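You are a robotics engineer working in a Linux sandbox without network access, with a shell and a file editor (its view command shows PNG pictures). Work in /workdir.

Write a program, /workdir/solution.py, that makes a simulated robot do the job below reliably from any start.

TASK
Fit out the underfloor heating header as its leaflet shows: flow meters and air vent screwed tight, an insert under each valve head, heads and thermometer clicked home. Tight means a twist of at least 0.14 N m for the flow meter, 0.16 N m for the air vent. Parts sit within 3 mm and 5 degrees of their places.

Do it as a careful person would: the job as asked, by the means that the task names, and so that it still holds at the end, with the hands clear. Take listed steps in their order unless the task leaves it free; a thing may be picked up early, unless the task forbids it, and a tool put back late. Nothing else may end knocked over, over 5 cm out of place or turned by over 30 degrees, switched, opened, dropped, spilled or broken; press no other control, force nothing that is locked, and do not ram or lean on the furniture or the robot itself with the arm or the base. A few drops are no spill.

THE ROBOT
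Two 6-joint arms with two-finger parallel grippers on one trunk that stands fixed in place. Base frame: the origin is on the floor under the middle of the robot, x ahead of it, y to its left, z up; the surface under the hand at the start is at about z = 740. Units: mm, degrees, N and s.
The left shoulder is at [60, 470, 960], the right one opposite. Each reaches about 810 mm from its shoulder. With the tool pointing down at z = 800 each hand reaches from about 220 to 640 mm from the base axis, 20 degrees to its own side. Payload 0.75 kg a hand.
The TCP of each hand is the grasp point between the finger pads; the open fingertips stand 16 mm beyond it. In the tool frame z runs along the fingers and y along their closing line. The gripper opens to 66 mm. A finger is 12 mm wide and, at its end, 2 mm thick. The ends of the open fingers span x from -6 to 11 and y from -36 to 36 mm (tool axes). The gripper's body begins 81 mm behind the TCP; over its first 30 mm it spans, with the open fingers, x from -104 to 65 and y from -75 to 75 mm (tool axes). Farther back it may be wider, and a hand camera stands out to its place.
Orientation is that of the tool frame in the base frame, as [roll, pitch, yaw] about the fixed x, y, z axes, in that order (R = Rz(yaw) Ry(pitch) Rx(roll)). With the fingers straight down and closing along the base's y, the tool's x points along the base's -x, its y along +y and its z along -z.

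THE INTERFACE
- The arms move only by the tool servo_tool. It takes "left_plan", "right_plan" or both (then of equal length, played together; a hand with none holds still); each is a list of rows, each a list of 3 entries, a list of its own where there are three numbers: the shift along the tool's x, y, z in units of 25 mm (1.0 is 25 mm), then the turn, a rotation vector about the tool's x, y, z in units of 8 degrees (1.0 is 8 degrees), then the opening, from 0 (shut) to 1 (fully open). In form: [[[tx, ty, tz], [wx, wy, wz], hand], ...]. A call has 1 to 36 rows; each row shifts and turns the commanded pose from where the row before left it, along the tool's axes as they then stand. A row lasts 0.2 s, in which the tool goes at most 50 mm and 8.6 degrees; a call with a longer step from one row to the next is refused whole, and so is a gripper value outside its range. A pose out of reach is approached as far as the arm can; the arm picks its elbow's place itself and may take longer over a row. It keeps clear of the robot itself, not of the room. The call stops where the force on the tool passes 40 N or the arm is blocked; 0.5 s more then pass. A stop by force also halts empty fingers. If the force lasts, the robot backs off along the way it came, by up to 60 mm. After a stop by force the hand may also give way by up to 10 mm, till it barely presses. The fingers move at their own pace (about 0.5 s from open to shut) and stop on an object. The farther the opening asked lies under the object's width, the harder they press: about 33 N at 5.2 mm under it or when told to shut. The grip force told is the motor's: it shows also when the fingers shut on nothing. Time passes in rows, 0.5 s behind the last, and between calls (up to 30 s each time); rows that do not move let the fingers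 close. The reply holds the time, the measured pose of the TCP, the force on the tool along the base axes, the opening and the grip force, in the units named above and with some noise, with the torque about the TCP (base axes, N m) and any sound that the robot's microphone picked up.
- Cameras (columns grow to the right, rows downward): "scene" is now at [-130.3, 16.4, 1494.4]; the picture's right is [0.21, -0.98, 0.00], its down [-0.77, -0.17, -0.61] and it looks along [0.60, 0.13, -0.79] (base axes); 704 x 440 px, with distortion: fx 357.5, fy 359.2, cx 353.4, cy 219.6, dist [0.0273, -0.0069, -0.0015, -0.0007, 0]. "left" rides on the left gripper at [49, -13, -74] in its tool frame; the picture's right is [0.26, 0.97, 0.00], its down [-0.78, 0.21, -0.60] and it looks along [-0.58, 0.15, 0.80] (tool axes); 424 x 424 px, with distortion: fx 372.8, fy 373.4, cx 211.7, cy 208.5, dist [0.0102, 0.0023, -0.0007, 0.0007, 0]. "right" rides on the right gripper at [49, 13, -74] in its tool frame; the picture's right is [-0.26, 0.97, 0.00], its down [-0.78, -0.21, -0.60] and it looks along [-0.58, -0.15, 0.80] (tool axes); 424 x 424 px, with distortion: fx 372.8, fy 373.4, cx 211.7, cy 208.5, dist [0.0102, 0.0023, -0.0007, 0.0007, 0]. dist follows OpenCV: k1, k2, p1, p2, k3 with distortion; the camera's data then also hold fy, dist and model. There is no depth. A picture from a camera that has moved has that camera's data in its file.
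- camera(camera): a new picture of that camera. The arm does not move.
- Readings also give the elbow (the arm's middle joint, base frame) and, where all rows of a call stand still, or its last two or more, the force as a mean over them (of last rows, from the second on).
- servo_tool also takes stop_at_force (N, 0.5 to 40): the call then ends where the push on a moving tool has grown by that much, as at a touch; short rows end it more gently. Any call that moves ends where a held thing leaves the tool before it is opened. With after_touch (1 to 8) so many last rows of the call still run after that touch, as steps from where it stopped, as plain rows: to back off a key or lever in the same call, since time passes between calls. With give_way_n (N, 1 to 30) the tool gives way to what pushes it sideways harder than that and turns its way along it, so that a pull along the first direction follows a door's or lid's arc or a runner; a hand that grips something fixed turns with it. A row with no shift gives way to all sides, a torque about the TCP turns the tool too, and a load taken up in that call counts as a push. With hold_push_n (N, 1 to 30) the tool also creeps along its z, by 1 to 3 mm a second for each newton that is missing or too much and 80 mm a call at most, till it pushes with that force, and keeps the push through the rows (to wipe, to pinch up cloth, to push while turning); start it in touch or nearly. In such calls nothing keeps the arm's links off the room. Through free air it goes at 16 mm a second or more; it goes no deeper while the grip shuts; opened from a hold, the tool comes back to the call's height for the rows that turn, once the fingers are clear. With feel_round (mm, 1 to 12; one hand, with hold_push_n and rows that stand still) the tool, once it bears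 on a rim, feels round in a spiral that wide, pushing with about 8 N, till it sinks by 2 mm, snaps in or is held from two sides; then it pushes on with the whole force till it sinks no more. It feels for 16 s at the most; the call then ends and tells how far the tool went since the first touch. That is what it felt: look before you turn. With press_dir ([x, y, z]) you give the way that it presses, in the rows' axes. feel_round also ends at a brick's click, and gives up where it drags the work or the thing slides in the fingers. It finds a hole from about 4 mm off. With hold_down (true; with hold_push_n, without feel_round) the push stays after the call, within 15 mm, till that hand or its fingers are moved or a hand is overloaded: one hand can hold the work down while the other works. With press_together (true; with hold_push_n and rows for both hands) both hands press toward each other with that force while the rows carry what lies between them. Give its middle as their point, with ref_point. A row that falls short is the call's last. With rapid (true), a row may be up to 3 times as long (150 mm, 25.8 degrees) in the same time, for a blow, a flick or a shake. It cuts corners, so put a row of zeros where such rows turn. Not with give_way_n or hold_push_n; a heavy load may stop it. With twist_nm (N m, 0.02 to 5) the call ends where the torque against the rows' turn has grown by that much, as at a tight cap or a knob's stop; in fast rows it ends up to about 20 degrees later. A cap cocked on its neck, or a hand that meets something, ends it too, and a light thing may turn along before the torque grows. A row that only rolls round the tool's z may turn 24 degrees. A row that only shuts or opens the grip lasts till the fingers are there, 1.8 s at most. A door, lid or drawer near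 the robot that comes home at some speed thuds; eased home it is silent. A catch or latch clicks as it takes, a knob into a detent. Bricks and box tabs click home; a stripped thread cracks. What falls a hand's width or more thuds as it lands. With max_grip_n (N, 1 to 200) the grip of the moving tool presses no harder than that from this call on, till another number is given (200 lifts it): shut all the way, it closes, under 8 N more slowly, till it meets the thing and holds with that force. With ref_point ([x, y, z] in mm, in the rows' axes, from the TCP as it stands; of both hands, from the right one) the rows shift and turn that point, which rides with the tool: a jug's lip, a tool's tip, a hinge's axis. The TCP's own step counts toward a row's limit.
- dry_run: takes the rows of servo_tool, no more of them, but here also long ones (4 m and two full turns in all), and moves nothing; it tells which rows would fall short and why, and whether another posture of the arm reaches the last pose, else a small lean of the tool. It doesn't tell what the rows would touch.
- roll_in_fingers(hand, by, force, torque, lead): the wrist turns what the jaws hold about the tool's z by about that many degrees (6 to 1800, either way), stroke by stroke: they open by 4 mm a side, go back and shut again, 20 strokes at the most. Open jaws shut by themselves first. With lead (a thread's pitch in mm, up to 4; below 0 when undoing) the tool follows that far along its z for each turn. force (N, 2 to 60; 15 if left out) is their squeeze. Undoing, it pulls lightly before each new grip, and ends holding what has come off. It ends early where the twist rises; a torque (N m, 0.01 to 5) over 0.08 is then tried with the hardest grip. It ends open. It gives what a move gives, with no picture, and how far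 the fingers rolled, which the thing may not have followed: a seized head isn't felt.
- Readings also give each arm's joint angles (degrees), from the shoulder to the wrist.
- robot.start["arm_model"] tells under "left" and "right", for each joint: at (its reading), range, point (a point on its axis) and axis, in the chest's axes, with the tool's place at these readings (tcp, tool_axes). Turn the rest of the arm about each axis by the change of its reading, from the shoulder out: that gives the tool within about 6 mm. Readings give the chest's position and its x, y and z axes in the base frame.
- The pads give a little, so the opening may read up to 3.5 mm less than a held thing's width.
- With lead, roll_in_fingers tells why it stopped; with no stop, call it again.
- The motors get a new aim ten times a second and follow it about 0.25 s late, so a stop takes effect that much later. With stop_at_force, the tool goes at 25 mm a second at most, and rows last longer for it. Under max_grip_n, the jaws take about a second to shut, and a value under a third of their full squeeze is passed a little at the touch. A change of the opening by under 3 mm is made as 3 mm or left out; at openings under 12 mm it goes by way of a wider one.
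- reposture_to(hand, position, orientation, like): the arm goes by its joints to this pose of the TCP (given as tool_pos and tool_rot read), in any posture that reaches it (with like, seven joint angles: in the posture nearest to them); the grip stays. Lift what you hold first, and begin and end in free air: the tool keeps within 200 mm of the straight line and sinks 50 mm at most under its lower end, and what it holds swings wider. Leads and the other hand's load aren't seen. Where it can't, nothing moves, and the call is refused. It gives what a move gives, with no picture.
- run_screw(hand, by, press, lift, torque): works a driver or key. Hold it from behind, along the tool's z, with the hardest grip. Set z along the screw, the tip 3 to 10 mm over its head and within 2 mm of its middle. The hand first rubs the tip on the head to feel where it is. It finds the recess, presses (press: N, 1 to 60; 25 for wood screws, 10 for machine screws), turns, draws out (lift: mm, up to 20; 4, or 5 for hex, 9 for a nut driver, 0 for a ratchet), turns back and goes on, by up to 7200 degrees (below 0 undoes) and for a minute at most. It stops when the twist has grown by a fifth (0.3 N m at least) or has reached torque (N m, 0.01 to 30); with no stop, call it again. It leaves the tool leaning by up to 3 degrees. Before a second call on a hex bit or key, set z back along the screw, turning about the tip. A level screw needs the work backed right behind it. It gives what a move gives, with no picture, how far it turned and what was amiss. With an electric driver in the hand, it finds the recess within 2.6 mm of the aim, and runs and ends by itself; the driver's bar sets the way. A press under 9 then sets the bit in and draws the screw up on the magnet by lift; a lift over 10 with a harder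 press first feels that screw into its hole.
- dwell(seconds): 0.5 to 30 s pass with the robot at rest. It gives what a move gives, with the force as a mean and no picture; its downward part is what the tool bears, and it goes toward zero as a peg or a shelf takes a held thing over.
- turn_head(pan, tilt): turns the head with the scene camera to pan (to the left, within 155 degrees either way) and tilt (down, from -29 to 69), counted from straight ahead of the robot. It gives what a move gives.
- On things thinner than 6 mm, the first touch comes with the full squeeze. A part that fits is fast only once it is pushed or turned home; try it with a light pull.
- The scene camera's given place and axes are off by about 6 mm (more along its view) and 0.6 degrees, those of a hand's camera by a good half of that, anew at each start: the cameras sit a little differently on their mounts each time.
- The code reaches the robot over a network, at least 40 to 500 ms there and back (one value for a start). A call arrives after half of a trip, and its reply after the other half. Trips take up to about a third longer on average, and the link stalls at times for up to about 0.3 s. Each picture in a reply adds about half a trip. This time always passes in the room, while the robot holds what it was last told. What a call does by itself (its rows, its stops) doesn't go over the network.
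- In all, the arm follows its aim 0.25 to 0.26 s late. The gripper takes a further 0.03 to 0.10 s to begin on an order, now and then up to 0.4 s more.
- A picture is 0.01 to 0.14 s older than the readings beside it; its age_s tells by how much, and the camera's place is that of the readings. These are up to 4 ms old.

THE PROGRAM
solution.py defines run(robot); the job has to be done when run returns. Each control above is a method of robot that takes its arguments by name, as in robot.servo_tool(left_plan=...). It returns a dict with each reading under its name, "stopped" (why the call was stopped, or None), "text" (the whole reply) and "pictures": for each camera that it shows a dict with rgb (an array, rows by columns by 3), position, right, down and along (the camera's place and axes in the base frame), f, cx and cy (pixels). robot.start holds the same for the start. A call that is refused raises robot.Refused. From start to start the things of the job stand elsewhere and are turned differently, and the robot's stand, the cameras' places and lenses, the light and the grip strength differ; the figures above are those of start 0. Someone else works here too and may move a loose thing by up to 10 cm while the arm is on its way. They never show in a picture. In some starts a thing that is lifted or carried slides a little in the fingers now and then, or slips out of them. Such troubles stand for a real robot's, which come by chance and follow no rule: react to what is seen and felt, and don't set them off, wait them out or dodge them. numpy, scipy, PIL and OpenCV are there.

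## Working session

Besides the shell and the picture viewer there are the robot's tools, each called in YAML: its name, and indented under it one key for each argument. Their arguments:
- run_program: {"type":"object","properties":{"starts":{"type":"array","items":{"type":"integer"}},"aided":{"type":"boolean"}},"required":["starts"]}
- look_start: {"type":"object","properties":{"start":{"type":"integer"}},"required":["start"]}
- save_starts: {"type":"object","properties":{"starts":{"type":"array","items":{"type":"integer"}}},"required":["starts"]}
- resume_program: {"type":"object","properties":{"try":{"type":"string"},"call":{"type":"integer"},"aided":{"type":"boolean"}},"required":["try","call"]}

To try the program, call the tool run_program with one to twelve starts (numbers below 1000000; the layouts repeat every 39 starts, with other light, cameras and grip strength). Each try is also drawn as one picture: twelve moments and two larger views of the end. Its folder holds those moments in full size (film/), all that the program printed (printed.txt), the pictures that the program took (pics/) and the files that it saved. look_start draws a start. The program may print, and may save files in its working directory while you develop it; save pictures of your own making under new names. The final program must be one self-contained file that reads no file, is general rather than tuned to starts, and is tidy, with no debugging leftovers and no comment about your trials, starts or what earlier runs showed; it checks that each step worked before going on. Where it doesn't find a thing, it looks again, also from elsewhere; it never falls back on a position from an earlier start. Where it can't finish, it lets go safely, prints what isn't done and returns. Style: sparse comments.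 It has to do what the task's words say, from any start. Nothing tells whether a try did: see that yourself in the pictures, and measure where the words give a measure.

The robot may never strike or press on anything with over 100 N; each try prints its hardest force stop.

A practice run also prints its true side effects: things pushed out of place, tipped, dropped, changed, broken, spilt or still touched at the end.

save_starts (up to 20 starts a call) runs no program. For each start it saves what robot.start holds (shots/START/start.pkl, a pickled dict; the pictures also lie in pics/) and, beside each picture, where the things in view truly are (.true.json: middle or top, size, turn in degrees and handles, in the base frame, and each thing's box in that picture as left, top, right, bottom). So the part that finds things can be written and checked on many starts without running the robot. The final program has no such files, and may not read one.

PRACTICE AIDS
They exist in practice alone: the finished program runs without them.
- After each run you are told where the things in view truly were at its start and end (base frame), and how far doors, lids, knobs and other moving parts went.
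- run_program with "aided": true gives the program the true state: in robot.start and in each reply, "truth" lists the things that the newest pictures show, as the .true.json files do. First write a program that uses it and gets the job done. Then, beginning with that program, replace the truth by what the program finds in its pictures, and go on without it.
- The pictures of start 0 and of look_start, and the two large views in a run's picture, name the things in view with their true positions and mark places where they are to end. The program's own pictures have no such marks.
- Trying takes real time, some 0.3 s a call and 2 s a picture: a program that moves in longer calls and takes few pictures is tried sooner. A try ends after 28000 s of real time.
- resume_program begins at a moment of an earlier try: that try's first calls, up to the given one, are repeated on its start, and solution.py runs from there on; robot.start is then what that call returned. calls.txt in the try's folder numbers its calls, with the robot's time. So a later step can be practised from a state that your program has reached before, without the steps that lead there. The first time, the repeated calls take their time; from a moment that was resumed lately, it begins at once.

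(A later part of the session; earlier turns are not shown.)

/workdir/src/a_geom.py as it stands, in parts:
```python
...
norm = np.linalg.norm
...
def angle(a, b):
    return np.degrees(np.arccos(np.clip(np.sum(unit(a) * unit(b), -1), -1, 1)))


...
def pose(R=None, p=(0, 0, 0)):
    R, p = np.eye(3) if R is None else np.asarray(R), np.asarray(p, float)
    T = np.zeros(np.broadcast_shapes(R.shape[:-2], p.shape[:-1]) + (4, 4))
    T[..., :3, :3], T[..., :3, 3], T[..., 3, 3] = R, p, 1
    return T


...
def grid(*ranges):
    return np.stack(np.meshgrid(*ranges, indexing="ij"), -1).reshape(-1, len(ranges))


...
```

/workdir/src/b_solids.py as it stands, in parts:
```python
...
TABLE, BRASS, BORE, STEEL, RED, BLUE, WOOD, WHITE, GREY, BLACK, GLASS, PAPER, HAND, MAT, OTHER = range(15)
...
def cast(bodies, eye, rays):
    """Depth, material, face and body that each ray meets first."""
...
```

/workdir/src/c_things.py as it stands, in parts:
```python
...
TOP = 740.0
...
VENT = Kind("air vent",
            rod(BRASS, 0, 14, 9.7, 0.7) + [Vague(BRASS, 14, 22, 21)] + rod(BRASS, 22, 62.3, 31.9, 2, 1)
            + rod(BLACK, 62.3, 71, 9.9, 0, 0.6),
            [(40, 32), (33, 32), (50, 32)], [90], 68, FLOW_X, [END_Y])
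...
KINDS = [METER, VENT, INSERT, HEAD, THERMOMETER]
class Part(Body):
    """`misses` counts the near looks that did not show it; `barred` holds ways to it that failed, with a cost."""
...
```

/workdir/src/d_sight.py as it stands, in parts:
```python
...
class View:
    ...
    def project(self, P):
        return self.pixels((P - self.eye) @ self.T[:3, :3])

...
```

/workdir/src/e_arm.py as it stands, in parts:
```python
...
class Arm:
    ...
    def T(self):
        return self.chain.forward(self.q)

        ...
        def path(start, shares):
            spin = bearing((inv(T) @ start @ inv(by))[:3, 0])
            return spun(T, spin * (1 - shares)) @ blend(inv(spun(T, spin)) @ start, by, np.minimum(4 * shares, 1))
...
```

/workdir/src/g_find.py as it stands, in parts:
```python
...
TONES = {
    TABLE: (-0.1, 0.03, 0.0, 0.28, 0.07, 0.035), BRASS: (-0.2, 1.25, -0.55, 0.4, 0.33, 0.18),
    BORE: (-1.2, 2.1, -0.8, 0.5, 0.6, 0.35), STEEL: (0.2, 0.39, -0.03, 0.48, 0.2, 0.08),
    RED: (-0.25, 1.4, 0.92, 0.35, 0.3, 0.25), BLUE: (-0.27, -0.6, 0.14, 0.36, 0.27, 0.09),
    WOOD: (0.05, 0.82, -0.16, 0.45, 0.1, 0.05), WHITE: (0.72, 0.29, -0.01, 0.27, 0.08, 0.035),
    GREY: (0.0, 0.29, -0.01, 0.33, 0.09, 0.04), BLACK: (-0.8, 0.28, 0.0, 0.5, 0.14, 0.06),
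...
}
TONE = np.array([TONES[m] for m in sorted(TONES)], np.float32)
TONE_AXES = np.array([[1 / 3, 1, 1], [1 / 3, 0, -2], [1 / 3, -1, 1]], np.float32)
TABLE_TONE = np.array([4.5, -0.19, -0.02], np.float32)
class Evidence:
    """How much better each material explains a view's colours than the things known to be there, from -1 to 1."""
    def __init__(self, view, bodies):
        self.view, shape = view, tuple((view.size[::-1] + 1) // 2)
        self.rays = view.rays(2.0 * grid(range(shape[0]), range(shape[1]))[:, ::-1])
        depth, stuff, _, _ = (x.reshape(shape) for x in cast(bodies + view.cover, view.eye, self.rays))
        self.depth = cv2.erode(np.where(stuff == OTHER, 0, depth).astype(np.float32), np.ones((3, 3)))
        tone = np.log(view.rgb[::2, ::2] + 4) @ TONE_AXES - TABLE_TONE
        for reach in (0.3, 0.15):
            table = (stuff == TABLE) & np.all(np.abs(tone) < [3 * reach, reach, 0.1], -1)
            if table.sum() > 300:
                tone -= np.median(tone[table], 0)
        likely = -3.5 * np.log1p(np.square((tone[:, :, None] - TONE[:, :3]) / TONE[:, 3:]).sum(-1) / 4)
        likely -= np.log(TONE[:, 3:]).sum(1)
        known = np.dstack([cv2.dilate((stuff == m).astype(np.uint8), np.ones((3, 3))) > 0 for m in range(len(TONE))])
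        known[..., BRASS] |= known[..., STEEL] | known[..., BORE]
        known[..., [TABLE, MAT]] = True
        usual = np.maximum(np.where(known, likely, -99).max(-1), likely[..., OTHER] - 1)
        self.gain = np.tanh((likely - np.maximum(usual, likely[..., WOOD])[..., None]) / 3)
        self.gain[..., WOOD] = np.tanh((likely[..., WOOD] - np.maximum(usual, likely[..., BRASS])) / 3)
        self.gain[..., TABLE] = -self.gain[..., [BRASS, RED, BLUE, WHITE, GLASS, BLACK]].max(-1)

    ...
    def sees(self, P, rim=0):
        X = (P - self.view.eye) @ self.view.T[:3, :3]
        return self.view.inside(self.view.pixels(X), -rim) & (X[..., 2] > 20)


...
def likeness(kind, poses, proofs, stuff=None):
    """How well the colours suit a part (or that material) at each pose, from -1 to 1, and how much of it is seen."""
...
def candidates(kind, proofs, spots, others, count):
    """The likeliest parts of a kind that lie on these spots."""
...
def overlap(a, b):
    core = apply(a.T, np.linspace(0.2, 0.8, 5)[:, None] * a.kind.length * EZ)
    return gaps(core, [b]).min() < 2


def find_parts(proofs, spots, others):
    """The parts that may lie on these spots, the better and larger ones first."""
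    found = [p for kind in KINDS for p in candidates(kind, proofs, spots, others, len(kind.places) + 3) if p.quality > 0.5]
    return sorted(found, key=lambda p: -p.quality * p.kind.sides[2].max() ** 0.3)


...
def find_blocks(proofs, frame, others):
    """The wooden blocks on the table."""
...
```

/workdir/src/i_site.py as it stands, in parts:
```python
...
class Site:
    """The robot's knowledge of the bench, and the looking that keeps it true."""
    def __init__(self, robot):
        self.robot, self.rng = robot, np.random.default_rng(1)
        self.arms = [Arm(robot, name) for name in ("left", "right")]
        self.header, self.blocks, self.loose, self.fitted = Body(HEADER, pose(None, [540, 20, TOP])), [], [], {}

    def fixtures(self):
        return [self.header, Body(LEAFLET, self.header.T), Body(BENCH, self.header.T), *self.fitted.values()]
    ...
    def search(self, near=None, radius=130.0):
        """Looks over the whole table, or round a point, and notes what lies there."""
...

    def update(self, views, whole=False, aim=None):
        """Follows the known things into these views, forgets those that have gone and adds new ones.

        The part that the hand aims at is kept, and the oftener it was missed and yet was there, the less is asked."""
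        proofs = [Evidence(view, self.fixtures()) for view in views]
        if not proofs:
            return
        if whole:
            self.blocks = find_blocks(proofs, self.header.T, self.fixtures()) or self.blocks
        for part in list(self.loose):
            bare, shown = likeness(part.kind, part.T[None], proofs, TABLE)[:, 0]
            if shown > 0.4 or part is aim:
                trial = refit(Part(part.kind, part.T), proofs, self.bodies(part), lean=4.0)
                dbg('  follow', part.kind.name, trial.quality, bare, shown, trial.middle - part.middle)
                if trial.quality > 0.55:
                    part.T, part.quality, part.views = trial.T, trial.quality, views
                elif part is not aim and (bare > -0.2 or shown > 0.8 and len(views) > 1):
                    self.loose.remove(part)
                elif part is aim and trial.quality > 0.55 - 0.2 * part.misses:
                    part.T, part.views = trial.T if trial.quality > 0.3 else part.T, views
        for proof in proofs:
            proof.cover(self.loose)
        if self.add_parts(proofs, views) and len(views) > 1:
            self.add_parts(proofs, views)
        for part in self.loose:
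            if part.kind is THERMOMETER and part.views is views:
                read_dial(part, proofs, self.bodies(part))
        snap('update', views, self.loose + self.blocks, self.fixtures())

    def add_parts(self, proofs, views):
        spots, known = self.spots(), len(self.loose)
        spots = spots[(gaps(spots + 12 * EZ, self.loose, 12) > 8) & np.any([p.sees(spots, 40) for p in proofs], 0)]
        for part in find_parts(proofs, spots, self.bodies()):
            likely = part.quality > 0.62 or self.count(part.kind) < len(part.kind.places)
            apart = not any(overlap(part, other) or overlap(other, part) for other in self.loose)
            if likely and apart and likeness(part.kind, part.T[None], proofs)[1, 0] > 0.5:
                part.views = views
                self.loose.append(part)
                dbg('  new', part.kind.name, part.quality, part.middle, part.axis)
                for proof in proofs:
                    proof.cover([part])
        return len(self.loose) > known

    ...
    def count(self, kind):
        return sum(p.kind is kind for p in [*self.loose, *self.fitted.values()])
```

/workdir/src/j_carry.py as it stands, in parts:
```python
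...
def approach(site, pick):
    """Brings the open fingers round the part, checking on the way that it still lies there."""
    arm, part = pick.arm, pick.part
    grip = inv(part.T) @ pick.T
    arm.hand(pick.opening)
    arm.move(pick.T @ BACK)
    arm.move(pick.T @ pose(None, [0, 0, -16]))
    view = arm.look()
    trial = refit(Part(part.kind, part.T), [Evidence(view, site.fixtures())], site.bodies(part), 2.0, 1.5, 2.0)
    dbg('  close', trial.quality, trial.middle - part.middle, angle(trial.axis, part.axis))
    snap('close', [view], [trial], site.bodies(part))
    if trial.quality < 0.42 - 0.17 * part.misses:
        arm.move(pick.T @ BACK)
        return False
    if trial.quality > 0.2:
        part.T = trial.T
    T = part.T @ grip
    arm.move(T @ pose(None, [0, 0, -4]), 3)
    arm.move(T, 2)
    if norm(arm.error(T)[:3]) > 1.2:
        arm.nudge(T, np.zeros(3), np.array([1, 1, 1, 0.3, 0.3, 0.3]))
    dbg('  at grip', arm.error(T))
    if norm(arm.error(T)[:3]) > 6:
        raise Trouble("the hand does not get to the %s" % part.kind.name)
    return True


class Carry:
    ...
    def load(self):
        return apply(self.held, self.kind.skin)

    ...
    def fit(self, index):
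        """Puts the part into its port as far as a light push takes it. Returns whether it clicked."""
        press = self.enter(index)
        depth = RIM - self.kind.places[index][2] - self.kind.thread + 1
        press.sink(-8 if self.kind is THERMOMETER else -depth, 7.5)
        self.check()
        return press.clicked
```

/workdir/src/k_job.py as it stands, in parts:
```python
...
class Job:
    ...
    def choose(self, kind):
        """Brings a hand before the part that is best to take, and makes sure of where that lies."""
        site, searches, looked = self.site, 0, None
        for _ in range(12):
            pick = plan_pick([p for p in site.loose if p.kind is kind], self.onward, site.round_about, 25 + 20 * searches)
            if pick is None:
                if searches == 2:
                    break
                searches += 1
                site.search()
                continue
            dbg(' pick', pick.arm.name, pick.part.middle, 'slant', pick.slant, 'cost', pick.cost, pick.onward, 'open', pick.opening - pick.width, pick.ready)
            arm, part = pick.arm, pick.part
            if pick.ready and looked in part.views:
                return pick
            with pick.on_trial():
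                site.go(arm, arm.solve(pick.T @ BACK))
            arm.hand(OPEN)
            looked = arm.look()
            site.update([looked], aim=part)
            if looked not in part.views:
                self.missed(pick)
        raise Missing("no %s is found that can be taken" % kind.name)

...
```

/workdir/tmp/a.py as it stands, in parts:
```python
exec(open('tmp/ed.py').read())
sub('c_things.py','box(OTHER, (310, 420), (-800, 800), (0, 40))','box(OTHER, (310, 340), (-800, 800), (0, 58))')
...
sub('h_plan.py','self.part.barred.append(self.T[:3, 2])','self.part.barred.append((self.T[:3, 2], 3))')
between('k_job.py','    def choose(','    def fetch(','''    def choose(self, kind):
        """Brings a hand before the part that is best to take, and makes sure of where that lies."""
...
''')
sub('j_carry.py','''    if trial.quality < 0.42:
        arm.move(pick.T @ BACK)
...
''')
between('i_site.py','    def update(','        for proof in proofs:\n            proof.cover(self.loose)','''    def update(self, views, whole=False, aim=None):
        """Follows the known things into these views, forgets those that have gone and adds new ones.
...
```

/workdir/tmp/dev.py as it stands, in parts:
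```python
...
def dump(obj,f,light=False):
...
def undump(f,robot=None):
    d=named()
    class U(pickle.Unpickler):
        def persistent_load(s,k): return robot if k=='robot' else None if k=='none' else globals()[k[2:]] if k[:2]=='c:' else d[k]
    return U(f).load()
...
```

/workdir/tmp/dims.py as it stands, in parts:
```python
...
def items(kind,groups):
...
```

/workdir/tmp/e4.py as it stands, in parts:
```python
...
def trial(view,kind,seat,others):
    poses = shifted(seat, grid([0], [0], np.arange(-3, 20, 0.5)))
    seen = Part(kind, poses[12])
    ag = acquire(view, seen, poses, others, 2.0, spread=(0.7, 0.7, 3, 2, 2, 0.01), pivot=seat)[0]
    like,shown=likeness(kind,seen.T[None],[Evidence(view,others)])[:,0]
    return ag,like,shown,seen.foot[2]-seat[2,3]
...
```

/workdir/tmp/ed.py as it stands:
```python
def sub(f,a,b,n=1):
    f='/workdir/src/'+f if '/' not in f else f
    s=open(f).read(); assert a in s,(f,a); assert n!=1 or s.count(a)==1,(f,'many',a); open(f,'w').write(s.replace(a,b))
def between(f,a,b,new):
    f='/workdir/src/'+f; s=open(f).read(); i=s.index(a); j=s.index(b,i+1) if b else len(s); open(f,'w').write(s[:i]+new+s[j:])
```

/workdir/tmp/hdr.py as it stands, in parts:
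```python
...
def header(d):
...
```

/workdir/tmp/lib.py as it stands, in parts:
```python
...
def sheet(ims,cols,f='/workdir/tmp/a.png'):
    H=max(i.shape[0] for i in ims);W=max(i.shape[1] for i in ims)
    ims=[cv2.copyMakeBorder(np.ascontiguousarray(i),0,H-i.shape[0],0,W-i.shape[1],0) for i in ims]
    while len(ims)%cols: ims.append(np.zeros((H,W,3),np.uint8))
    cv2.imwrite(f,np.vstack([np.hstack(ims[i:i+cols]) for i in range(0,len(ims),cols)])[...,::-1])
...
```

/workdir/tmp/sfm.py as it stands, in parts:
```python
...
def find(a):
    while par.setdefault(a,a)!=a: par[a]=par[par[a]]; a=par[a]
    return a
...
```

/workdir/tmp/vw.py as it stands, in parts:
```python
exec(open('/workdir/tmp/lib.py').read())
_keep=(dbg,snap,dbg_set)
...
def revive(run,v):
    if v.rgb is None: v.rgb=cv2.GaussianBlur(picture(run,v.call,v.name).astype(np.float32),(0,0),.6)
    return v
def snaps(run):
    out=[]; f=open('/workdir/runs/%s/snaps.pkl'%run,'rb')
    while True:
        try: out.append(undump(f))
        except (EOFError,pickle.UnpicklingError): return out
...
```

```bash
cd /workdir && export OMP_NUM_THREADS=1 OPENBLAS_NUM_THREADS=1 && cat > tmp/t_v.py <<'E'
exec(open('/workdir/tmp/vw.py').read())
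run='034_start323'
S=snaps(run); ims=[]
for n,tag,views,bodies,others in S:
    for v in views: revive(run,v)
    proofs=[Evidence(v,others) for v in views]
    part=[b for b in bodies if getattr(b,'kind',0) is VENT]
    part=part[0] if part else keep
    keep=part
    rest=[b for b in bodies+others if b is not part]
    for p in proofs:
        if not p.sees(part.middle): continue
        like,shown=likeness(VENT,part.T[None],[p])[:,0]
        tr=Part(VENT,part.T); ag=fit(tr,[p.view],rest,(2,2,2,2,2,4),((4,2.2),(3,1.5)),pose(None,part.middle))[0]
        v=p.view
        uv=2.0*grid(range(212),range(212))[:,::-1]
        d,st,_,ow=v.cast([part]+rest,uv)
        tone=(np.log(v.rgb[::2,::2]+4)@TONE_AXES-TABLE_TONE).reshape(-1,3)
        tb=np.median(tone[st==TABLE],0)
        m=(ow==0)&(st==BRASS)
        print(v.call,v.name,'like %.2f shown %.2f ag %.2f'%(like,shown,ag),'d',round(norm(v.eye-part.middle)),'table',tb,'vent',np.percentile(tone[m]-tb,[25,50,75],axis=0).T.round(2).tolist() if m.any() else None,'wood',np.median(tone[st==WOOD]-tb,0),'hdr brass',np.median(tone[(st==BRASS)&(ow>0)]-tb,0))
        c=v.project(part.middle).astype(int); im=cv2.copyMakeBorder(v.rgb.astype(np.uint8),70,70,70,70,0)[c[1]:c[1]+140,c[0]:c[0]+140]
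        g=cv2.resize((127+127*p.gain[...,BRASS]).astype(np.uint8),(424,424),interpolation=0); g=cv2.copyMakeBorder(g,70,70,70,70,0)[c[1]:c[1]+140,c[0]:c[0]+140]
        ims+= [cv2.resize(im,None,fx=1.6,fy=1.6),cv2.resize(np.dstack([g]*3),None,fx=1.6,fy=1.6)]
sheet(ims,6)
E
python3 tmp/t_v.py | sed 's/\([0-9]\.[0-9][0-9]\)[0-9]*/\1/g'
```

```text
43 right like 0.85 shown 0.61 ag 0.40 d 354 table [0.07 0.15 0.02] vent [[-0.4, -0.13, 0.12], [1.11, 1.28, 1.45], [-0.67, -0.6, -0.47]] wood [ 0.2   0.78 -0.17] hdr brass [-0.11  1.34 -0.59]
45 right like 0.43 shown 1.00 ag 0.40 d 363 table [0.13 0.16 0.02] vent [[-0.23, -0.13, 0.41], [0.61, 1.2, 1.43], [-0.67, -0.5, -0.22]] wood [ 0.13  0.78 -0.18] hdr brass [-0.2   1.3  -0.51]
53 right like 0.45 shown 0.98 ag 0.30 d 364 table [0.06 0.15 0.02] vent [[-0.23, -0.14, 0.42], [0.65, 1.17, 1.45], [-0.65, -0.5, -0.24]] wood [ 0.21  0.81 -0.18] hdr brass [-0.05  1.16 -0.47]
59 right like 0.51 shown 1.00 ag 0.37 d 480 table [0.17 0.17 0.02] vent [[-0.54, -0.08, 0.24], [0.61, 1.13, 1.32], [-0.64, -0.53, -0.23]] wood [ 0.09  0.78 -0.18] hdr brass [-0.26  1.28 -0.57]
88 right like 0.27 shown 0.64 ag 0.40 d 400 table [0.18 0.17 0.02] vent [[-0.44, -0.09, 0.42], [0.54, 0.9, 1.34], [-0.63, -0.38, -0.22]] wood [ 0.3   0.76 -0.19] hdr brass [nan nan nan]
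90 right like 0.49 shown 0.95 ag 0.35 d 377 table [0.04 0.17 0.02] vent [[-0.25, -0.14, 0.44], [0.64, 1.28, 1.45], [-0.68, -0.56, -0.23]] wood [-0.01  0.8  -0.18] hdr brass [-0.07  1.25 -0.56]
95 right like -0.12 shown 0.03 ag 0.52 d 377 table [0.15 0.15 0.02] vent [[-0.01, 0.06, 0.33], [0.59, 0.82, 1.15], [-0.5, -0.32, -0.22]] wood [-0.01  0.79 -0.17] hdr brass [-0.06  1.15 -0.48]
97 right like 0.44 shown 1.00 ag 0.41 d 424 table [0.14 0.17 0.02] vent [[-0.46, 0.01, 0.28], [0.57, 1.08, 1.33], [-0.65, -0.49, -0.24]] wood [ 0.21  0.78 -0.18] hdr brass [-0.27  1.32 -0.58]
99 right like 0.80 shown 0.66 ag 0.53 d 454 table [-0.15  0.18  0.02] vent [[-0.64, -0.33, 0.01], [1.28, 1.39, 1.55], [-0.71, -0.66, -0.56]] wood [ 0.13  0.79 -0.18] hdr brass [-0.25  1.35 -0.59]
numpy/_core/fromnumeric.py:3860: RuntimeWarning: Mean of empty slice.
  return _methods._mean(a, axis=axis, dtype=dtype,
numpy/_core/_methods.py:136: RuntimeWarning: invalid value encountered in divide
  ret = um.true_divide(
```

View /workdir/tmp/a.png

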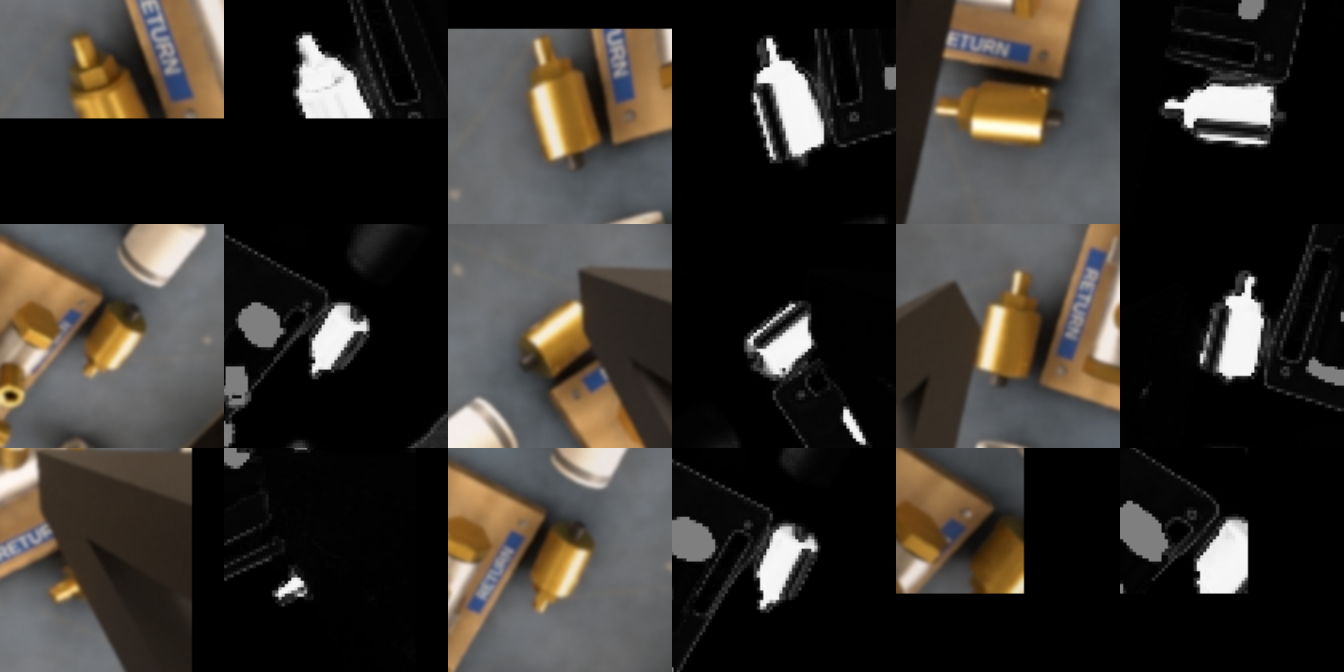

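```bash
cd /workdir && export OMP_NUM_THREADS=1 OPENBLAS_NUM_THREADS=1 && cp -r src tmp/src_033 && cat > tmp/t_q.py <<'E'
exec(open('/workdir/tmp/vw.py').read())
warnings.simplefilter('ignore')
tag=sys.argv[1]; runs=[os.path.basename(r) for p in sys.argv[2:] for r in sorted(glob.glob('/workdir/runs/%s*'%p))]
out={}
for run in runs:
    f=open('/workdir/runs/%s/snaps.pkl'%run,'rb')
    try: n,t,views,bodies,others=undump(f)
    except Exception: continue
    if len(views)<8: continue
    for v in views: revive(run,v)
    proofs=[Evidence(v,others) for v in views]
    site=Site.__new__(Site); site.header=others[0]; site.fitted={}; site.loose=[]; site.blocks=find_blocks(proofs,site.header.T,others)
    true=[b for b in bodies if isinstance(b,Part)]
    old=[b for b in bodies if not isinstance(b,Part)]
    spots=site.spots(); spots=spots[np.any([p.sees(spots,40) for p in proofs],0)]
    row=[]
    for kind in KINDS:
        c=candidates(kind,proofs,spots,site.bodies(),len(kind.places)+3)
        good=[max([p.quality for p in c if norm(p.middle-t.middle)<6 and angle(p.axis,t.axis)<25],default=0) for t in true if t.kind is kind]
        bad=[p.quality for p in c if not any(overlap(p,t) or overlap(t,p) for t in true)]
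        on=[p.quality for p in c if any((overlap(p,t) or overlap(t,p)) and t.kind is not kind for t in true)]
        row.append((min(good,default=9),max(bad,default=0),max(on,default=0)))
    out[run]=row
    print('%-14s'%run,' | '.join('%.2f %.2f %.2f'%r for r in row),len(site.blocks),[round(min([norm(b.T[:3,3]-o.T[:3,3]) for o in old],default=99),1).__float__() for b in site.blocks],flush=True)
pickle.dump(out,open('/workdir/tmp/q_%s.pkl'%tag,'wb'))
E
(timeout 560 python3 tmp/t_q.py old1 034 032 031 > tmp/q1.txt &  timeout 560 python3 tmp/t_q.py old2 030 028 026 > tmp/q2.txt; wait); cat tmp/q1.txt tmp/q2.txt
```

```text
034_start323   0.73 0.00 0.00 | 0.52 0.00 0.00 | 0.72 0.00 0.53 | 0.68 0.00 0.00 | 0.75 0.00 0.48 2 [0.0, 0.0]
032_start100   0.74 0.00 0.00 | 0.73 0.00 0.00 | 0.00 0.00 0.56 | 0.76 0.00 0.28 | 0.89 0.00 0.51 2 [0.0, 0.0]
032_start109   0.72 0.00 0.00 | 0.68 0.00 0.00 | 0.71 0.00 0.52 | 0.88 0.00 0.24 | 0.90 0.00 0.54 2 [0.0, 0.0]
032_start112   0.76 0.00 0.00 | 0.69 0.00 0.00 | 0.00 0.00 0.54 | 0.86 0.00 0.20 | 0.84 0.00 0.56 2 [0.0, 0.0]
032_start113   0.76 0.00 0.00 | 0.64 0.00 0.00 | 0.00 0.00 0.52 | 0.82 0.00 0.29 | 0.83 0.00 0.54 2 [0.0, 0.0]
032_start43    0.73 0.00 0.00 | 0.70 0.00 0.00 | 0.00 0.00 0.56 | 0.71 0.00 0.18 | 0.74 0.00 0.54 2 [0.0, 0.0]
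032_start52    0.79 0.00 0.00 | 0.72 0.00 0.00 | 0.00 0.00 0.56 | 0.71 0.00 0.12 | 0.66 0.00 0.51 2 [0.0, 0.0]
032_start61    0.75 0.00 0.00 | 0.67 0.00 0.00 | 0.61 0.00 0.55 | 0.83 0.00 0.27 | 0.83 0.00 0.54 2 [0.0, 0.0]
032_start70    0.75 0.00 0.00 | 0.68 0.00 0.00 | 0.00 0.00 0.51 | 0.87 0.00 0.33 | 0.84 0.00 0.53 2 [0.0, 0.0]
032_start73    0.80 0.00 0.00 | 0.60 0.00 0.00 | 0.00 0.00 0.59 | 0.79 0.00 0.00 | 0.72 0.00 0.53 2 [0.0, 0.0]
032_start74    0.75 0.00 0.00 | 0.57 0.00 0.00 | 0.76 0.00 0.50 | 0.83 0.00 0.24 | 0.87 0.00 0.54 2 [0.0, 0.0]
032_start82    0.73 0.00 0.00 | 0.72 0.00 0.00 | 0.00 0.00 0.56 | 0.74 0.00 0.30 | 0.79 0.00 0.48 2 [0.0, 0.0]
032_start91    0.77 0.00 0.00 | 0.72 0.00 0.00 | 0.00 0.00 0.53 | 0.72 0.00 0.25 | 0.75 0.00 0.53 2 [0.0, 0.0]
031_start30    0.69 0.00 0.00 | 0.72 0.00 0.00 | 0.00 0.00 0.52 | 0.69 0.00 0.13 | 0.78 0.00 0.53 2 [0.0, 0.0]
031_start31    0.72 0.00 0.00 | 0.75 0.00 0.00 | 0.00 0.00 0.51 | 0.82 0.00 0.29 | 0.89 0.00 0.55 2 [0.0, 0.0]
031_start32    0.74 0.00 0.00 | 0.53 0.00 0.00 | 0.70 0.00 0.57 | 0.73 0.00 0.00 | 0.81 0.00 0.49 2 [0.0, 0.0]
031_start33    0.76 0.00 0.00 | 0.61 0.00 0.00 | 0.00 0.00 0.55 | 0.80 0.00 0.16 | 0.81 0.00 0.54 2 [0.0, 0.0]
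031_start34    0.78 0.00 0.00 | 0.73 0.00 0.00 | 0.00 0.00 0.55 | 0.89 0.00 0.19 | 0.88 0.00 0.53 2 [0.0, 0.0]
031_start35    0.75 0.00 0.00 | 0.55 0.00 0.00 | 0.77 0.00 0.55 | 0.81 0.00 0.14 | 0.85 0.00 0.53 2 [0.0, 0.0]
031_start36    0.75 0.00 0.00 | 9.00 0.45 0.00 | 0.77 0.53 0.00 | 0.85 0.17 0.20 | 0.91 0.00 0.56 2 [0.0, 0.0]
031_start37    0.78 0.00 0.00 | 0.70 0.00 0.00 | 0.87 0.00 0.56 | 0.83 0.00 0.26 | 0.90 0.00 0.55 2 [0.0, 0.0]
031_start38    0.71 0.00 0.00 | 0.73 0.00 0.00 | 0.00 0.00 0.53 | 0.80 0.00 0.22 | 0.89 0.00 0.54 2 [0.0, 0.0]
031_start39    0.78 0.00 0.00 | 0.66 0.00 0.00 | 0.81 0.00 0.52 | 0.83 0.00 0.30 | 0.88 0.00 0.52 2 [0.0, 0.0]
031_start40    0.74 0.00 0.00 | 0.57 0.00 0.00 | 0.00 0.00 0.54 | 0.75 0.00 0.15 | 0.84 0.00 0.51 2 [0.0, 0.0]
031_start41    0.80 0.00 0.00 | 0.78 0.00 0.00 | 0.00 0.00 0.58 | 0.81 0.00 0.36 | 0.88 0.00 0.55 2 [0.0, 0.0]
030_start17    0.75 0.00 0.00 | 0.71 0.00 0.00 | 0.82 0.00 0.52 | 0.72 0.00 0.18 | 0.83 0.00 0.53 2 [0.0, 0.0]
030_start18    0.71 0.00 0.00 | 0.74 0.00 0.00 | 0.79 0.00 0.49 | 0.86 0.00 0.42 | 0.84 0.00 0.51 2 [0.0, 0.0]
030_start19    0.64 0.00 0.00 | 0.73 0.00 0.00 | 0.00 0.00 0.54 | 0.78 0.00 0.25 | 0.87 0.00 0.55 2 [0.0, 0.0]
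030_start20    0.71 0.00 0.00 | 0.74 0.00 0.00 | 0.00 0.00 0.55 | 0.74 0.00 0.23 | 0.82 0.00 0.58 2 [0.0, 0.0]
030_start21    0.74 0.00 0.00 | 0.72 0.00 0.00 | 0.00 0.00 0.51 | 0.80 0.00 0.22 | 0.87 0.00 0.51 2 [0.0, 0.0]
030_start22    0.73 0.00 0.00 | 0.65 0.00 0.00 | 0.70 0.00 0.56 | 0.69 0.00 0.00 | 0.59 0.00 0.40 2 [0.0, 0.0]
030_start23    0.79 0.00 0.00 | 0.55 0.00 0.00 | 0.00 0.00 0.48 | 0.72 0.00 0.21 | 0.80 0.00 0.52 2 [0.0, 0.0]
030_start25    0.71 0.00 0.00 | 0.71 0.00 0.00 | 0.00 0.00 0.57 | 0.84 0.00 0.19 | 0.79 0.00 0.51 2 [0.0, 0.0]
030_start26    0.79 0.00 0.00 | 0.77 0.00 0.00 | 0.00 0.00 0.60 | 0.91 0.00 0.17 | 0.81 0.00 0.58 2 [0.0, 0.0]
030_start27    0.72 0.00 0.00 | 0.62 0.00 0.00 | 0.59 0.00 0.51 | 0.74 0.00 0.00 | 0.79 0.00 0.51 2 [0.0, 0.0]
030_start28    0.84 0.00 0.00 | 0.78 0.00 0.00 | 0.00 0.00 0.58 | 0.85 0.00 0.18 | 0.88 0.00 0.56 2 [0.0, 0.0]
030_start4     0.74 0.00 0.00 | 0.63 0.00 0.00 | 0.00 0.00 0.50 | 0.72 0.00 0.25 | 0.79 0.00 0.51 2 [0.0, 0.0]
028_start10    0.80 0.00 0.00 | 0.67 0.00 0.00 | 0.80 0.00 0.59 | 0.82 0.00 0.22 | 0.84 0.00 0.54 2 [0.0, 0.0]
028_start11    0.81 0.00 0.00 | 0.67 0.00 0.00 | 0.79 0.00 0.55 | 0.77 0.00 0.11 | 0.79 0.00 0.52 2 [0.0, 0.0]
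028_start12    0.85 0.00 0.00 | 0.58 0.00 0.00 | 0.73 0.00 0.43 | 0.63 0.00 0.00 | 9.00 0.00 0.49 2 [0.0, 0.0]
028_start13    0.72 0.00 0.00 | 0.71 0.00 0.00 | 0.74 0.00 0.54 | 0.69 0.00 0.22 | 0.80 0.00 0.53 2 [0.0, 0.0]
028_start14    0.80 0.00 0.00 | 0.60 0.00 0.00 | 0.72 0.00 0.54 | 0.71 0.00 0.00 | 0.72 0.00 0.41 2 [0.0, 0.0]
028_start16    0.75 0.00 0.00 | 0.67 0.00 0.00 | 0.74 0.00 0.57 | 0.70 0.00 0.18 | 0.86 0.00 0.46 2 [0.0, 0.0]
028_start29    0.69 0.00 0.00 | 0.58 0.00 0.00 | 0.69 0.00 0.54 | 0.91 0.00 0.24 | 0.89 0.00 0.53 2 [0.0, 0.0]
028_start5     0.82 0.00 0.00 | 0.73 0.00 0.00 | 0.70 0.00 0.49 | 0.91 0.00 0.20 | 0.89 0.00 0.52 2 [0.0, 0.0]
028_start6     0.78 0.00 0.00 | 0.63 0.00 0.00 | 0.83 0.00 0.51 | 0.72 0.00 0.00 | 0.75 0.00 0.48 2 [0.0, 0.0]
028_start7     0.75 0.00 0.00 | 0.67 0.00 0.00 | 0.74 0.00 0.49 | 0.70 0.00 0.20 | 0.90 0.00 0.55 2 [0.0, 0.0]
028_start8     0.73 0.00 0.00 | 0.70 0.00 0.00 | 0.70 0.00 0.51 | 0.83 0.00 0.22 | 0.78 0.00 0.53 2 [0.0, 0.0]
026_start15    0.76 0.00 0.00 | 0.73 0.00 0.00 | 0.64 0.00 0.56 | 0.86 0.00 0.22 | 0.90 0.00 0.54 2 [0.0, 0.0]
026_start24    0.74 0.00 0.00 | 0.69 0.00 0.00 | 0.75 0.00 0.55 | 0.78 0.00 0.18 | 0.89 0.00 0.52 2 [0.0, 0.0]
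026_start3     0.72 0.00 0.00 | 0.77 0.00 0.00 | 0.70 0.00 0.54 | 0.81 0.00 0.00 | 0.71 0.00 0.52 2 [0.0, 0.0]
026_start9     0.79 0.00 0.00 | 0.65 0.00 0.00 | 0.75 0.00 0.51 | 0.82 0.00 0.20 | 0.78 0.00 0.54 2 [0.0, 0.0]
```

```bash
cd /workdir && export OMP_NUM_THREADS=1 OPENBLAS_NUM_THREADS=1 && cat > tmp/t_g.py <<'E'
exec(open('/workdir/tmp/vw.py').read())
warnings.simplefilter('ignore')
runs=[os.path.basename(r) for p in sys.argv[2:] for r in sorted(glob.glob('/workdir/runs/%s*'%p))]
D=[]
for ri,run in enumerate(runs):
    S=[s for s in snaps(run) if s[1]=='update'][:14]
    for n,t,views,bodies,others in S:
        for v in views:
            revive(run,v)
            uv=2.0*grid(range(212),range(212))[:,::-1]
            d,st,_,ow=(x.reshape(212,212) for x in v.cast(bodies+others,uv))
            tone=np.log(v.rgb[::2,::2]+4)@TONE_AXES-TABLE_TONE
            for reach in (0.3, 0.15):
                table = (st == TABLE) & np.all(np.abs(tone) < [3 * reach, reach, 0.1], -1)
                if table.sum() > 300: tone -= np.median(tone[table], 0)
            even=cv2.morphologyEx(st.astype(np.uint8),cv2.MORPH_GRADIENT,np.ones((3,3)))==0
            for k,b in enumerate(bodies):
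                if isinstance(b,Part) and b.views is not views: continue
                m=(ow==k)&even
                if m.sum()<10: continue
                i=np.random.default_rng(0).permutation(m.sum())[:150]
                D.append(np.c_[tone[m],st[m],np.full(m.sum(),KINDS.index(b.kind) if isinstance(b,Part) else 5),v.rgb[::2,::2][m].max(-1)][i])
np.save('/workdir/tmp/g_%s.npy'%sys.argv[1],np.vstack(D))
E
(timeout 560 python3 tmp/t_g.py 1 034 032 031 &  timeout 560 python3 tmp/t_g.py 2 030 028 026 ; wait)
cat > tmp/t_g2.py <<'E'
exec(open('/workdir/tmp/lib.py').read())
D=np.vstack([np.load('/workdir/tmp/g_%d.npy'%k) for k in (1,2)])
ims=[]
for name,m in (('vent',(D[:,3]==BRASS)&(D[:,4]==1)),('insert',(D[:,3]==BRASS)&(D[:,4]==2)),('wood',D[:,3]==WOOD),('white',D[:,3]==WHITE),('black',(D[:,3]==BLACK)&(D[:,4]==4))):
    X=D[m]
    for a,b,ra,rb in ((1,0,(0,2.4),(-1.4,1.4)),(1,2,(0,2.4),(-1.1,.3))):
        H=np.histogram2d(X[:,b],X[:,a],(120,120),(rb,ra))[0][::-1]
        im=cv2.applyColorMap((255*(H/H.max())**.4).astype(np.uint8),cv2.COLORMAP_JET)[...,::-1]; im=cv2.resize(im,(280,280),interpolation=0)
        cv2.putText(im,'%s y%d %s'%(name,b,rb),(3,14),0,.45,(255,255,255),1); ims.append(im)
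    print(name,len(X),np.percentile(X[:,:3],[2,16,50,84,98],axis=0).T.round(2).tolist())
X=D[(D[:,3]==BRASS)&(D[:,4]==1)]
for lo in np.arange(0,1.3,.15):
    m=(X[:,1]>lo)&(X[:,1]<lo+.15); print('%.2f'%lo,'%.3f'%m.mean(),np.percentile(X[m,0],[16,50,84]),np.percentile(X[m,2],[16,50,84]),np.percentile(X[m,5],[16,50,84]))
sheet(ims[::2]+ims[1::2],5)
E
python3 tmp/t_g2.py
```

```text
vent 46632 [[-0.83, -0.43, -0.07, 0.35, 0.82], [0.4, 1.04, 1.32, 1.46, 1.77], [-0.84, -0.68, -0.61, -0.49, -0.17]]
insert 86952 [[-0.78, -0.55, -0.19, 0.13, 0.58], [0.71, 1.07, 1.32, 1.47, 1.69], [-0.8, -0.67, -0.61, -0.5, -0.29]]
wood 182301 [[-1.16, 0.06, 0.33, 0.44, 0.57], [0.69, 0.77, 0.82, 0.88, 1.21], [-0.25, -0.2, -0.18, -0.15, -0.11]]
white 171455 [[0.19, 0.55, 0.76, 0.88, 1.01], [0.09, 0.2, 0.27, 0.33, 0.41], [-0.06, -0.03, -0.02, 0.0, 0.04]]
black 5824 [[-1.33, -1.12, -0.87, -0.58, -0.14], [0.05, 0.12, 0.21, 0.32, 0.53], [-0.06, -0.01, 0.02, 0.05, 0.09]]
0.00 0.002 [0.7  0.85 1.03] [-0.05 -0.01  0.02] [238.68 254.83 255.  ]
0.15 0.008 [0.68 0.83 0.98] [-0.13 -0.09 -0.02] [244.46 254.89 255.  ]
0.30 0.014 [0.59 0.8  0.91] [-0.22 -0.15 -0.08] [232.05 253.72 254.99]
0.45 0.020 [-0.27  0.7   0.86] [-0.33 -0.26 -0.2 ] [ 85.72 246.25 254.9 ]
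0.60 0.024 [-0.43  0.6   0.79] [-0.42 -0.34 -0.27] [ 75.78 235.95 254.03]
0.75 0.032 [-0.49  0.47  0.69] [-0.47 -0.42 -0.35] [ 75.56 220.63 249.06]
0.90 0.062 [-0.58  0.23  0.56] [-0.52 -0.48 -0.42] [ 72.83 181.01 238.6 ]
1.05 0.133 [-0.47  0.11  0.43] [-0.58 -0.54 -0.49] [ 86.48 164.6  224.81]
1.20 0.277 [-0.35  0.02  0.26] [-0.64 -0.6  -0.56] [106.19 159.97 200.31]
```

View /workdir/tmp/a.png

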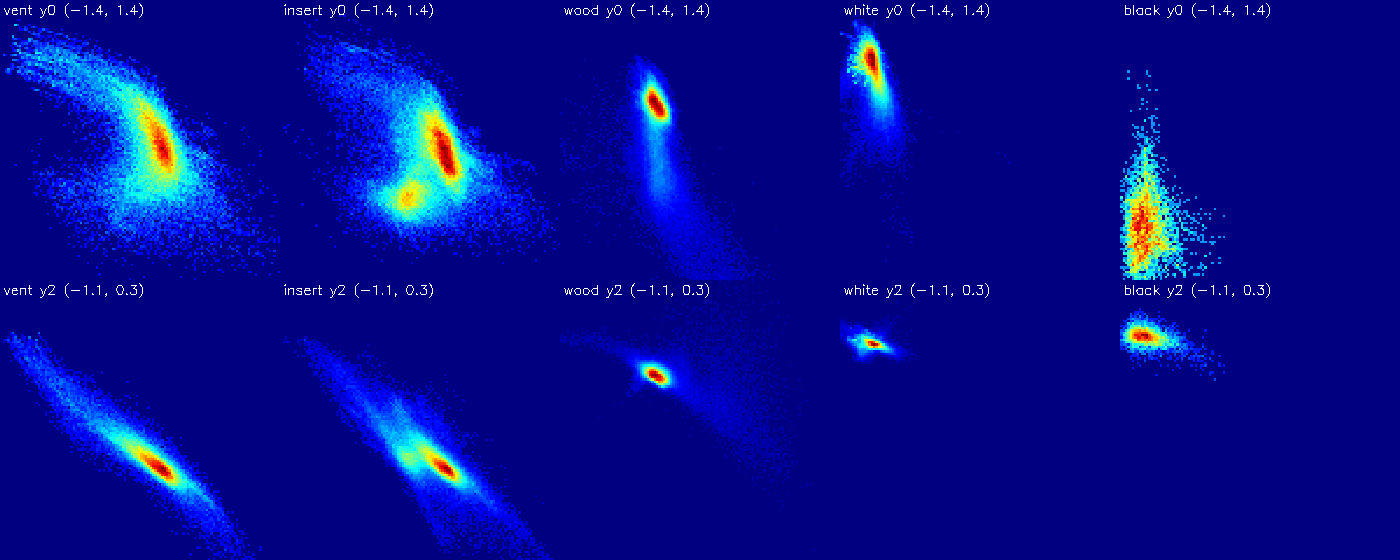

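```bash
cd /workdir && export OMP_NUM_THREADS=1 OPENBLAS_NUM_THREADS=1 && python3 - <<'E'
exec(open('tmp/ed.py').read())
import inspect; print(inspect.signature(sub))
def rep(f,a,b):
    f='/workdir/src/'+f; s=open(f).read(); assert s.count(a)==1,(f,a,s.count(a)); open(f,'w').write(s.replace(a,b))
rep('g_find.py','TONE = np.array([TONES[m] for m in sorted(TONES)], np.float32)','GLEAM = (0.62, 0.7, -0.35, 0.22, 0.22, 0.1)  # brass where it mirrors a lamp\nTONE = np.array([TONES[m] for m in sorted(TONES)] + [GLEAM], np.float32)')
rep('g_find.py','        likely -= np.log(TONE[:, 3:]).sum(1)\n','        likely -= np.log(TONE[:, 3:]).sum(1)\n        likely[..., BRASS] = likely[..., [BRASS, -1]].max(-1)\n')
rep('g_find.py','''    found = [p for kind in KINDS for p in candidates(kind, proofs, spots, others, len(kind.places) + 3) if p.quality > 0.5]''','''    found = [p for kind in KINDS for p in candidates(kind, proofs, spots, others, len(kind.places) + 3)]''')
rep('i_site.py','''pose(None, [540, 20, TOP])), [], [], {}
''','''pose(None, [540, 20, TOP])), [], [], {}
        self.searches = collections.Counter()
''')
rep('i_site.py','''    def update(self, views, whole=False, aim=None):''','''    def bar(self, kind):
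        """The quality asked of a sighting; it is less for a kind that has been hard to find."""
        return 0.55 - 0.06 * min(self.searches[kind], 3)

    def update(self, views, whole=False, aim=None):''')
rep('i_site.py','if trial.quality > 0.55:','if trial.quality > self.bar(part.kind):')
rep('i_site.py','trial.quality > 0.55 - 0.2 * part.misses','trial.quality > self.bar(part.kind) - 0.2 * part.misses')
rep('i_site.py','''            likely = part.quality > 0.62 or self.count(part.kind) < len(part.kind.places)
''','''            lacking = self.count(part.kind) < len(part.kind.places)
            likely = part.quality > (self.bar(part.kind) - 0.05 if lacking else 0.62)
''')
rep('j_carry.py','trial.quality < 0.42 - 0.17 * part.misses','trial.quality < site.bar(part.kind) - 0.13 - 0.17 * part.misses')
rep('k_job.py','''                searches += 1
''','''                searches += 1
                site.searches[kind] += 1
''')
E
(timeout 560 python3 tmp/t_q.py new1 034 032 031 > tmp/q1.txt &  timeout 560 python3 tmp/t_q.py new2 030 028 026 > tmp/q2.txt; wait)
python3 - <<'E'
import pickle,numpy as np
np.set_printoptions(precision=2,suppress=True,linewidth=200)
for t in ('old','new'):
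    d={**pickle.load(open('/workdir/tmp/q_%s1.pkl'%t,'rb')),**pickle.load(open('/workdir/tmp/q_%s2.pkl'%t,'rb'))}
    print(t,len(d),np.array(d['031_start36'])[1:3].ravel(),np.array(d['034_start323'])[1])
    del d['031_start36']; A=np.array(list(d.values()))
    for k in range(5):
        g=A[:,k,0]; print('  ',k,np.sort(g[g>0])[:6],'false',A[:,k,1].max().round(2),'on other',A[:,k,2].max().round(2))
E
cat tmp/q1.txt tmp/q2.txt | grep -v "2 \[0.[0-4], 0.[0-4]\]" | cut -c1-15,95-
```

```text
(f, a, b, n=1)
old 52 [9.   0.45 0.   0.77 0.53 0.  ] [0.52 0.   0.  ]
   0 [0.64 0.69 0.69 0.71 0.71 0.71] false 0.0 on other 0.0
   1 [0.52 0.53 0.55 0.55 0.57 0.57] false 0.0 on other 0.0
   2 [0.59 0.61 0.64 0.69 0.7  0.7 ] false 0.0 on other 0.6
   3 [0.63 0.68 0.69 0.69 0.69 0.7 ] false 0.0 on other 0.42
   4 [0.59 0.66 0.71 0.72 0.72 0.74] false 0.0 on other 0.58
new 52 [9.   0.58 0.   0.77 0.57 0.  ] [0.62 0.   0.  ]
   0 [0.65 0.7  0.71 0.71 0.73 0.73] false 0.0 on other 0.0
   1 [0.59 0.61 0.62 0.63 0.66 0.66] false 0.0 on other 0.0
   2 [0.62 0.65 0.65 0.66 0.72 0.73] false 0.82 on other 0.59
   3 [0.63 0.68 0.69 0.69 0.69 0.7 ] false 0.0 on other 0.42
   4 [0.59 0.66 0.71 0.72 0.72 0.74] false 0.0 on other 0.58
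```

```bash
cd /workdir && cat tmp/q1.txt tmp/q2.txt | awk -F'|' '{split($3,a," "); if (a[2]>0) print}' ; for r in $(cat tmp/q1.txt tmp/q2.txt | awk -F'|' '{split($3,a," "); if (a[2]>0.7) print $1}' | cut -d' ' -f1); do grep -n "new valve insert\|survey" runs/$r/log.txt | head; done
```

```text
031_start36    0.75 0.00 0.00 | 9.00 0.58 0.00 | 0.77 0.57 0.00 | 0.85 0.17 0.20 | 0.91 0.00 0.56 2 [0.0, 0.0]
028_start10    0.80 0.00 0.00 | 0.71 0.00 0.00 | 0.82 0.72 0.57 | 0.82 0.00 0.22 | 0.84 0.00 0.54 2 [0.0, 0.0]
028_start14    0.81 0.00 0.00 | 0.71 0.00 0.00 | 0.00 0.82 0.59 | 0.71 0.00 0.00 | 0.72 0.00 0.41 2 [0.0, 0.0]
026_start9     0.80 0.00 0.00 | 0.68 0.00 0.00 | 0.78 0.76 0.52 | 0.82 0.00 0.20 | 0.78 0.00 0.54 2 [0.0, 0.0]
3:38 survey 12 0.95
12:67   new valve insert 0.88 [572.4 359.6 765.0] [-0.0 -0.0 1.0]
13:67   new valve insert 0.80 [593.3 241.9 764.9] [-0.0 0.0 1.0]
95:200   new valve insert 0.69 [375.8 82.9 763.3] [-0.0 -0.0 1.0]
250:488 survey 3 0.95
380:788 survey 1 1.00
463:1023 survey 1 1.00
608:1209   new valve insert 0.82 [576.9 398.4 749.9] [-0.8 -0.6 0.2]
645:1246 survey 1 1.00
3:38 survey 12 0.96
12:68   new valve insert 0.80 [324.3 34.5 763.6] [0.0 -0.0 1.0]
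13:68   new valve insert 0.72 [391.9 222.1 764.6] [-0.0 0.0 1.0]
83:205 survey 3 1.00
88:211   new valve insert 0.79 [591.0 262.8 762.6] [-0.0 -0.0 1.0]
355:653   new valve insert 0.67 [327.9 6.6 751.9] [0.5 0.8 0.2]
411:718 survey 3 0.94
415:726 survey 12 0.97
420:756   new valve insert 0.58 [599.7 307.1 752.7] [0.2 1.0 0.2]
3:37 survey 14 0.97
12:72   new valve insert 0.81 [271.0 276.3 763.0] [-0.0 0.0 1.0]
13:72   new valve insert 0.75 [338.1 269.7 762.7] [0.0 -0.1 1.0]
300:598   new valve insert 0.52 [338.7 268.9 762.7] [0.0 -0.1 1.0]
301:598 survey 3 0.98
304:604   new valve insert 0.84 [520.9 291.4 762.4] [-0.0 0.0 1.0]
585:939 survey 3 1.00
```

```bash
cd /workdir && python3 - <<'E'
import glob,re,collections,numpy as np
np.set_printoptions(precision=2,suppress=True,linewidth=200)
D=collections.defaultdict(list)
for f in sorted(glob.glob('runs/03[012]*/log.txt')+glob.glob('runs/028*/log.txt')):
    if re.search(r'032_start(70|73|74|61|52|43)/',f): continue
    kind='-'; R=collections.defaultdict(list)
    for l in open(f):
        w=l.split()
        if len(w)<3: continue
        if w[1]=='==': kind=' '.join(w[2:-1])
        if w[1]=='stands': R['stands '+kind].append(float(w[2]))
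        if w[1]=='header': R['header'].append(float(w[2]))
        if w[1]=='in' and w[2]=='hand': R['hand '+kind].append(float(w[3]))
        if w[1]=='close': R['close '+kind].append(float(w[2]))
        if w[1]=='rise': R['_rise '+kind].append(float(w[2]))
    for k,v in R.items(): D[k].append((min(v),np.median(v),f.split('/')[1].replace('_start','s')))
for k in sorted(D):
    v=sorted(D[k]); print('%-22s'%k,'mins',' '.join('%.2f(%s)'%(a,c) for a,b,c in v[:4]),' low medians',np.sort([b for a,b,c in v])[:4])
E
cat tmp/t_first.py | head -30; ls shots | wc -l
```

```text
_rise air vent         mins 0.00(028s10) 0.03(028s29) 0.15(030s20) 0.18(028s11)  low medians [0.   0.1  0.19 0.23]
_rise flow meter       mins 0.10(031s33) 0.14(030s26) 0.15(032s112) 0.16(028s6)  low medians [0.18 0.22 0.24 0.24]
close air vent         mins 0.47(031s39) 0.55(032s113) 0.56(031s37) 0.56(032s82)  low medians [0.58 0.58 0.58 0.59]
close flow meter       mins 0.39(032s112) 0.75(028s16) 0.78(032s82) 0.78(031s40)  low medians [0.84 0.88 0.88 0.88]
close thermometer      mins 0.61(031s30) 0.65(030s20) 0.69(028s16) 0.74(030s22)  low medians [0.61 0.65 0.69 0.75]
close valve head       mins 0.74(028s12) 0.74(028s5) 0.76(032s112) 0.78(030s17)  low medians [0.84 0.85 0.85 0.85]
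close valve insert     mins 0.44(030s22) 0.61(028s14) 0.62(028s12) 0.63(030s19)  low medians [0.69 0.7  0.72 0.73]
hand air vent          mins 0.40(031s36) 0.42(030s4) 0.43(028s16) 0.44(031s30)  low medians [0.54 0.55 0.56 0.56]
hand flow meter        mins 0.46(031s40) 0.49(028s16) 0.50(031s31) 0.51(030s23)  low medians [0.66 0.67 0.67 0.67]
hand thermometer       mins 0.46(028s5) 0.48(030s22) 0.50(030s20) 0.62(028s10)  low medians [0.6  0.68 0.72 0.75]
hand valve head        mins 0.40(030s25) 0.41(032s109) 0.41(028s5) 0.42(032s91)  low medians [0.6  0.63 0.64 0.64]
hand valve insert      mins 0.38(028s13) 0.39(032s100) 0.40(031s31) 0.40(031s37)  low medians [0.53 0.55 0.59 0.59]
header                 mins 0.00(031s40) 0.00(028s16) 0.00(031s36) 0.00(028s7)  low medians [0.4  0.4  0.41 0.41]
stands air vent        mins 0.19(030s4) 0.26(028s6) 0.27(032s113) 0.29(030s26)  low medians [0.32 0.34 0.34 0.34]
stands flow meter      mins 0.29(031s35) 0.33(028s16) 0.37(030s4) 0.39(031s40)  low medians [0.43 0.44 0.44 0.46]
stands thermometer     mins 0.24(028s16) 0.53(030s28) 0.54(031s33) 0.55(030s22)  low medians [0.48 0.55 0.56 0.59]
stands valve head      mins 0.07(031s38) 0.27(031s40) 0.39(028s10) 0.39(032s82)  low medians [0.45 0.49 0.49 0.52]
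stands valve insert    mins 0.13(030s28) 0.16(031s34) 0.19(030s19) 0.21(032s100)  low medians [0.27 0.34 0.35 0.36]
exec(open('/workdir/tmp/vw.py').read())
import time
for pre in sys.argv[1:]:
  for run in sorted(glob.glob('/workdir/runs/%s*'%pre)):
    name=os.path.basename(run); st=sorted(int(os.path.basename(f)[:-4]) for f in glob.glob(run+'/state/*.pkl'))
    if not st: continue
    job=undump(open(run+'/state/%d.pkl'%st[0],'rb')); site=job.site; old=site.loose
    views=[revive(name,v) for v in [x for x in snaps(name) if x[1]=='update'][0][2]]
    truth={}
    for n,k,a,r in calls(name)[:st[0]]:
        for t in r.get('truth') or []:
            if t['name'] in [k.name for k in KINDS]: truth[(t['name'],*np.round(np.array(t['centre'][:2])/1))]=t
    site.loose=[]; t0=time.process_time(); site.update(views,whole=True)
    def judge(L):
        miss=[t['name'][-6:] for t in truth.values() if not any(p.kind.name==t['name'] and norm(apply(p.T,p.kind.length/2*EZ)-t['centre'])<14 for p in L)]
        false=[(p.kind.name[-6:],round(float(p.quality),2)) for p in L if not any(p.kind.name==t['name'] and norm(apply(p.T,p.kind.length/2*EZ)-t['centre'])<14 for t in truth.values())]
        return miss,false
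    print(name,len(truth),'old',*judge(old),'new',*judge(site.loose),'%.0fs'%(time.process_time()-t0),flush=True)
40
```

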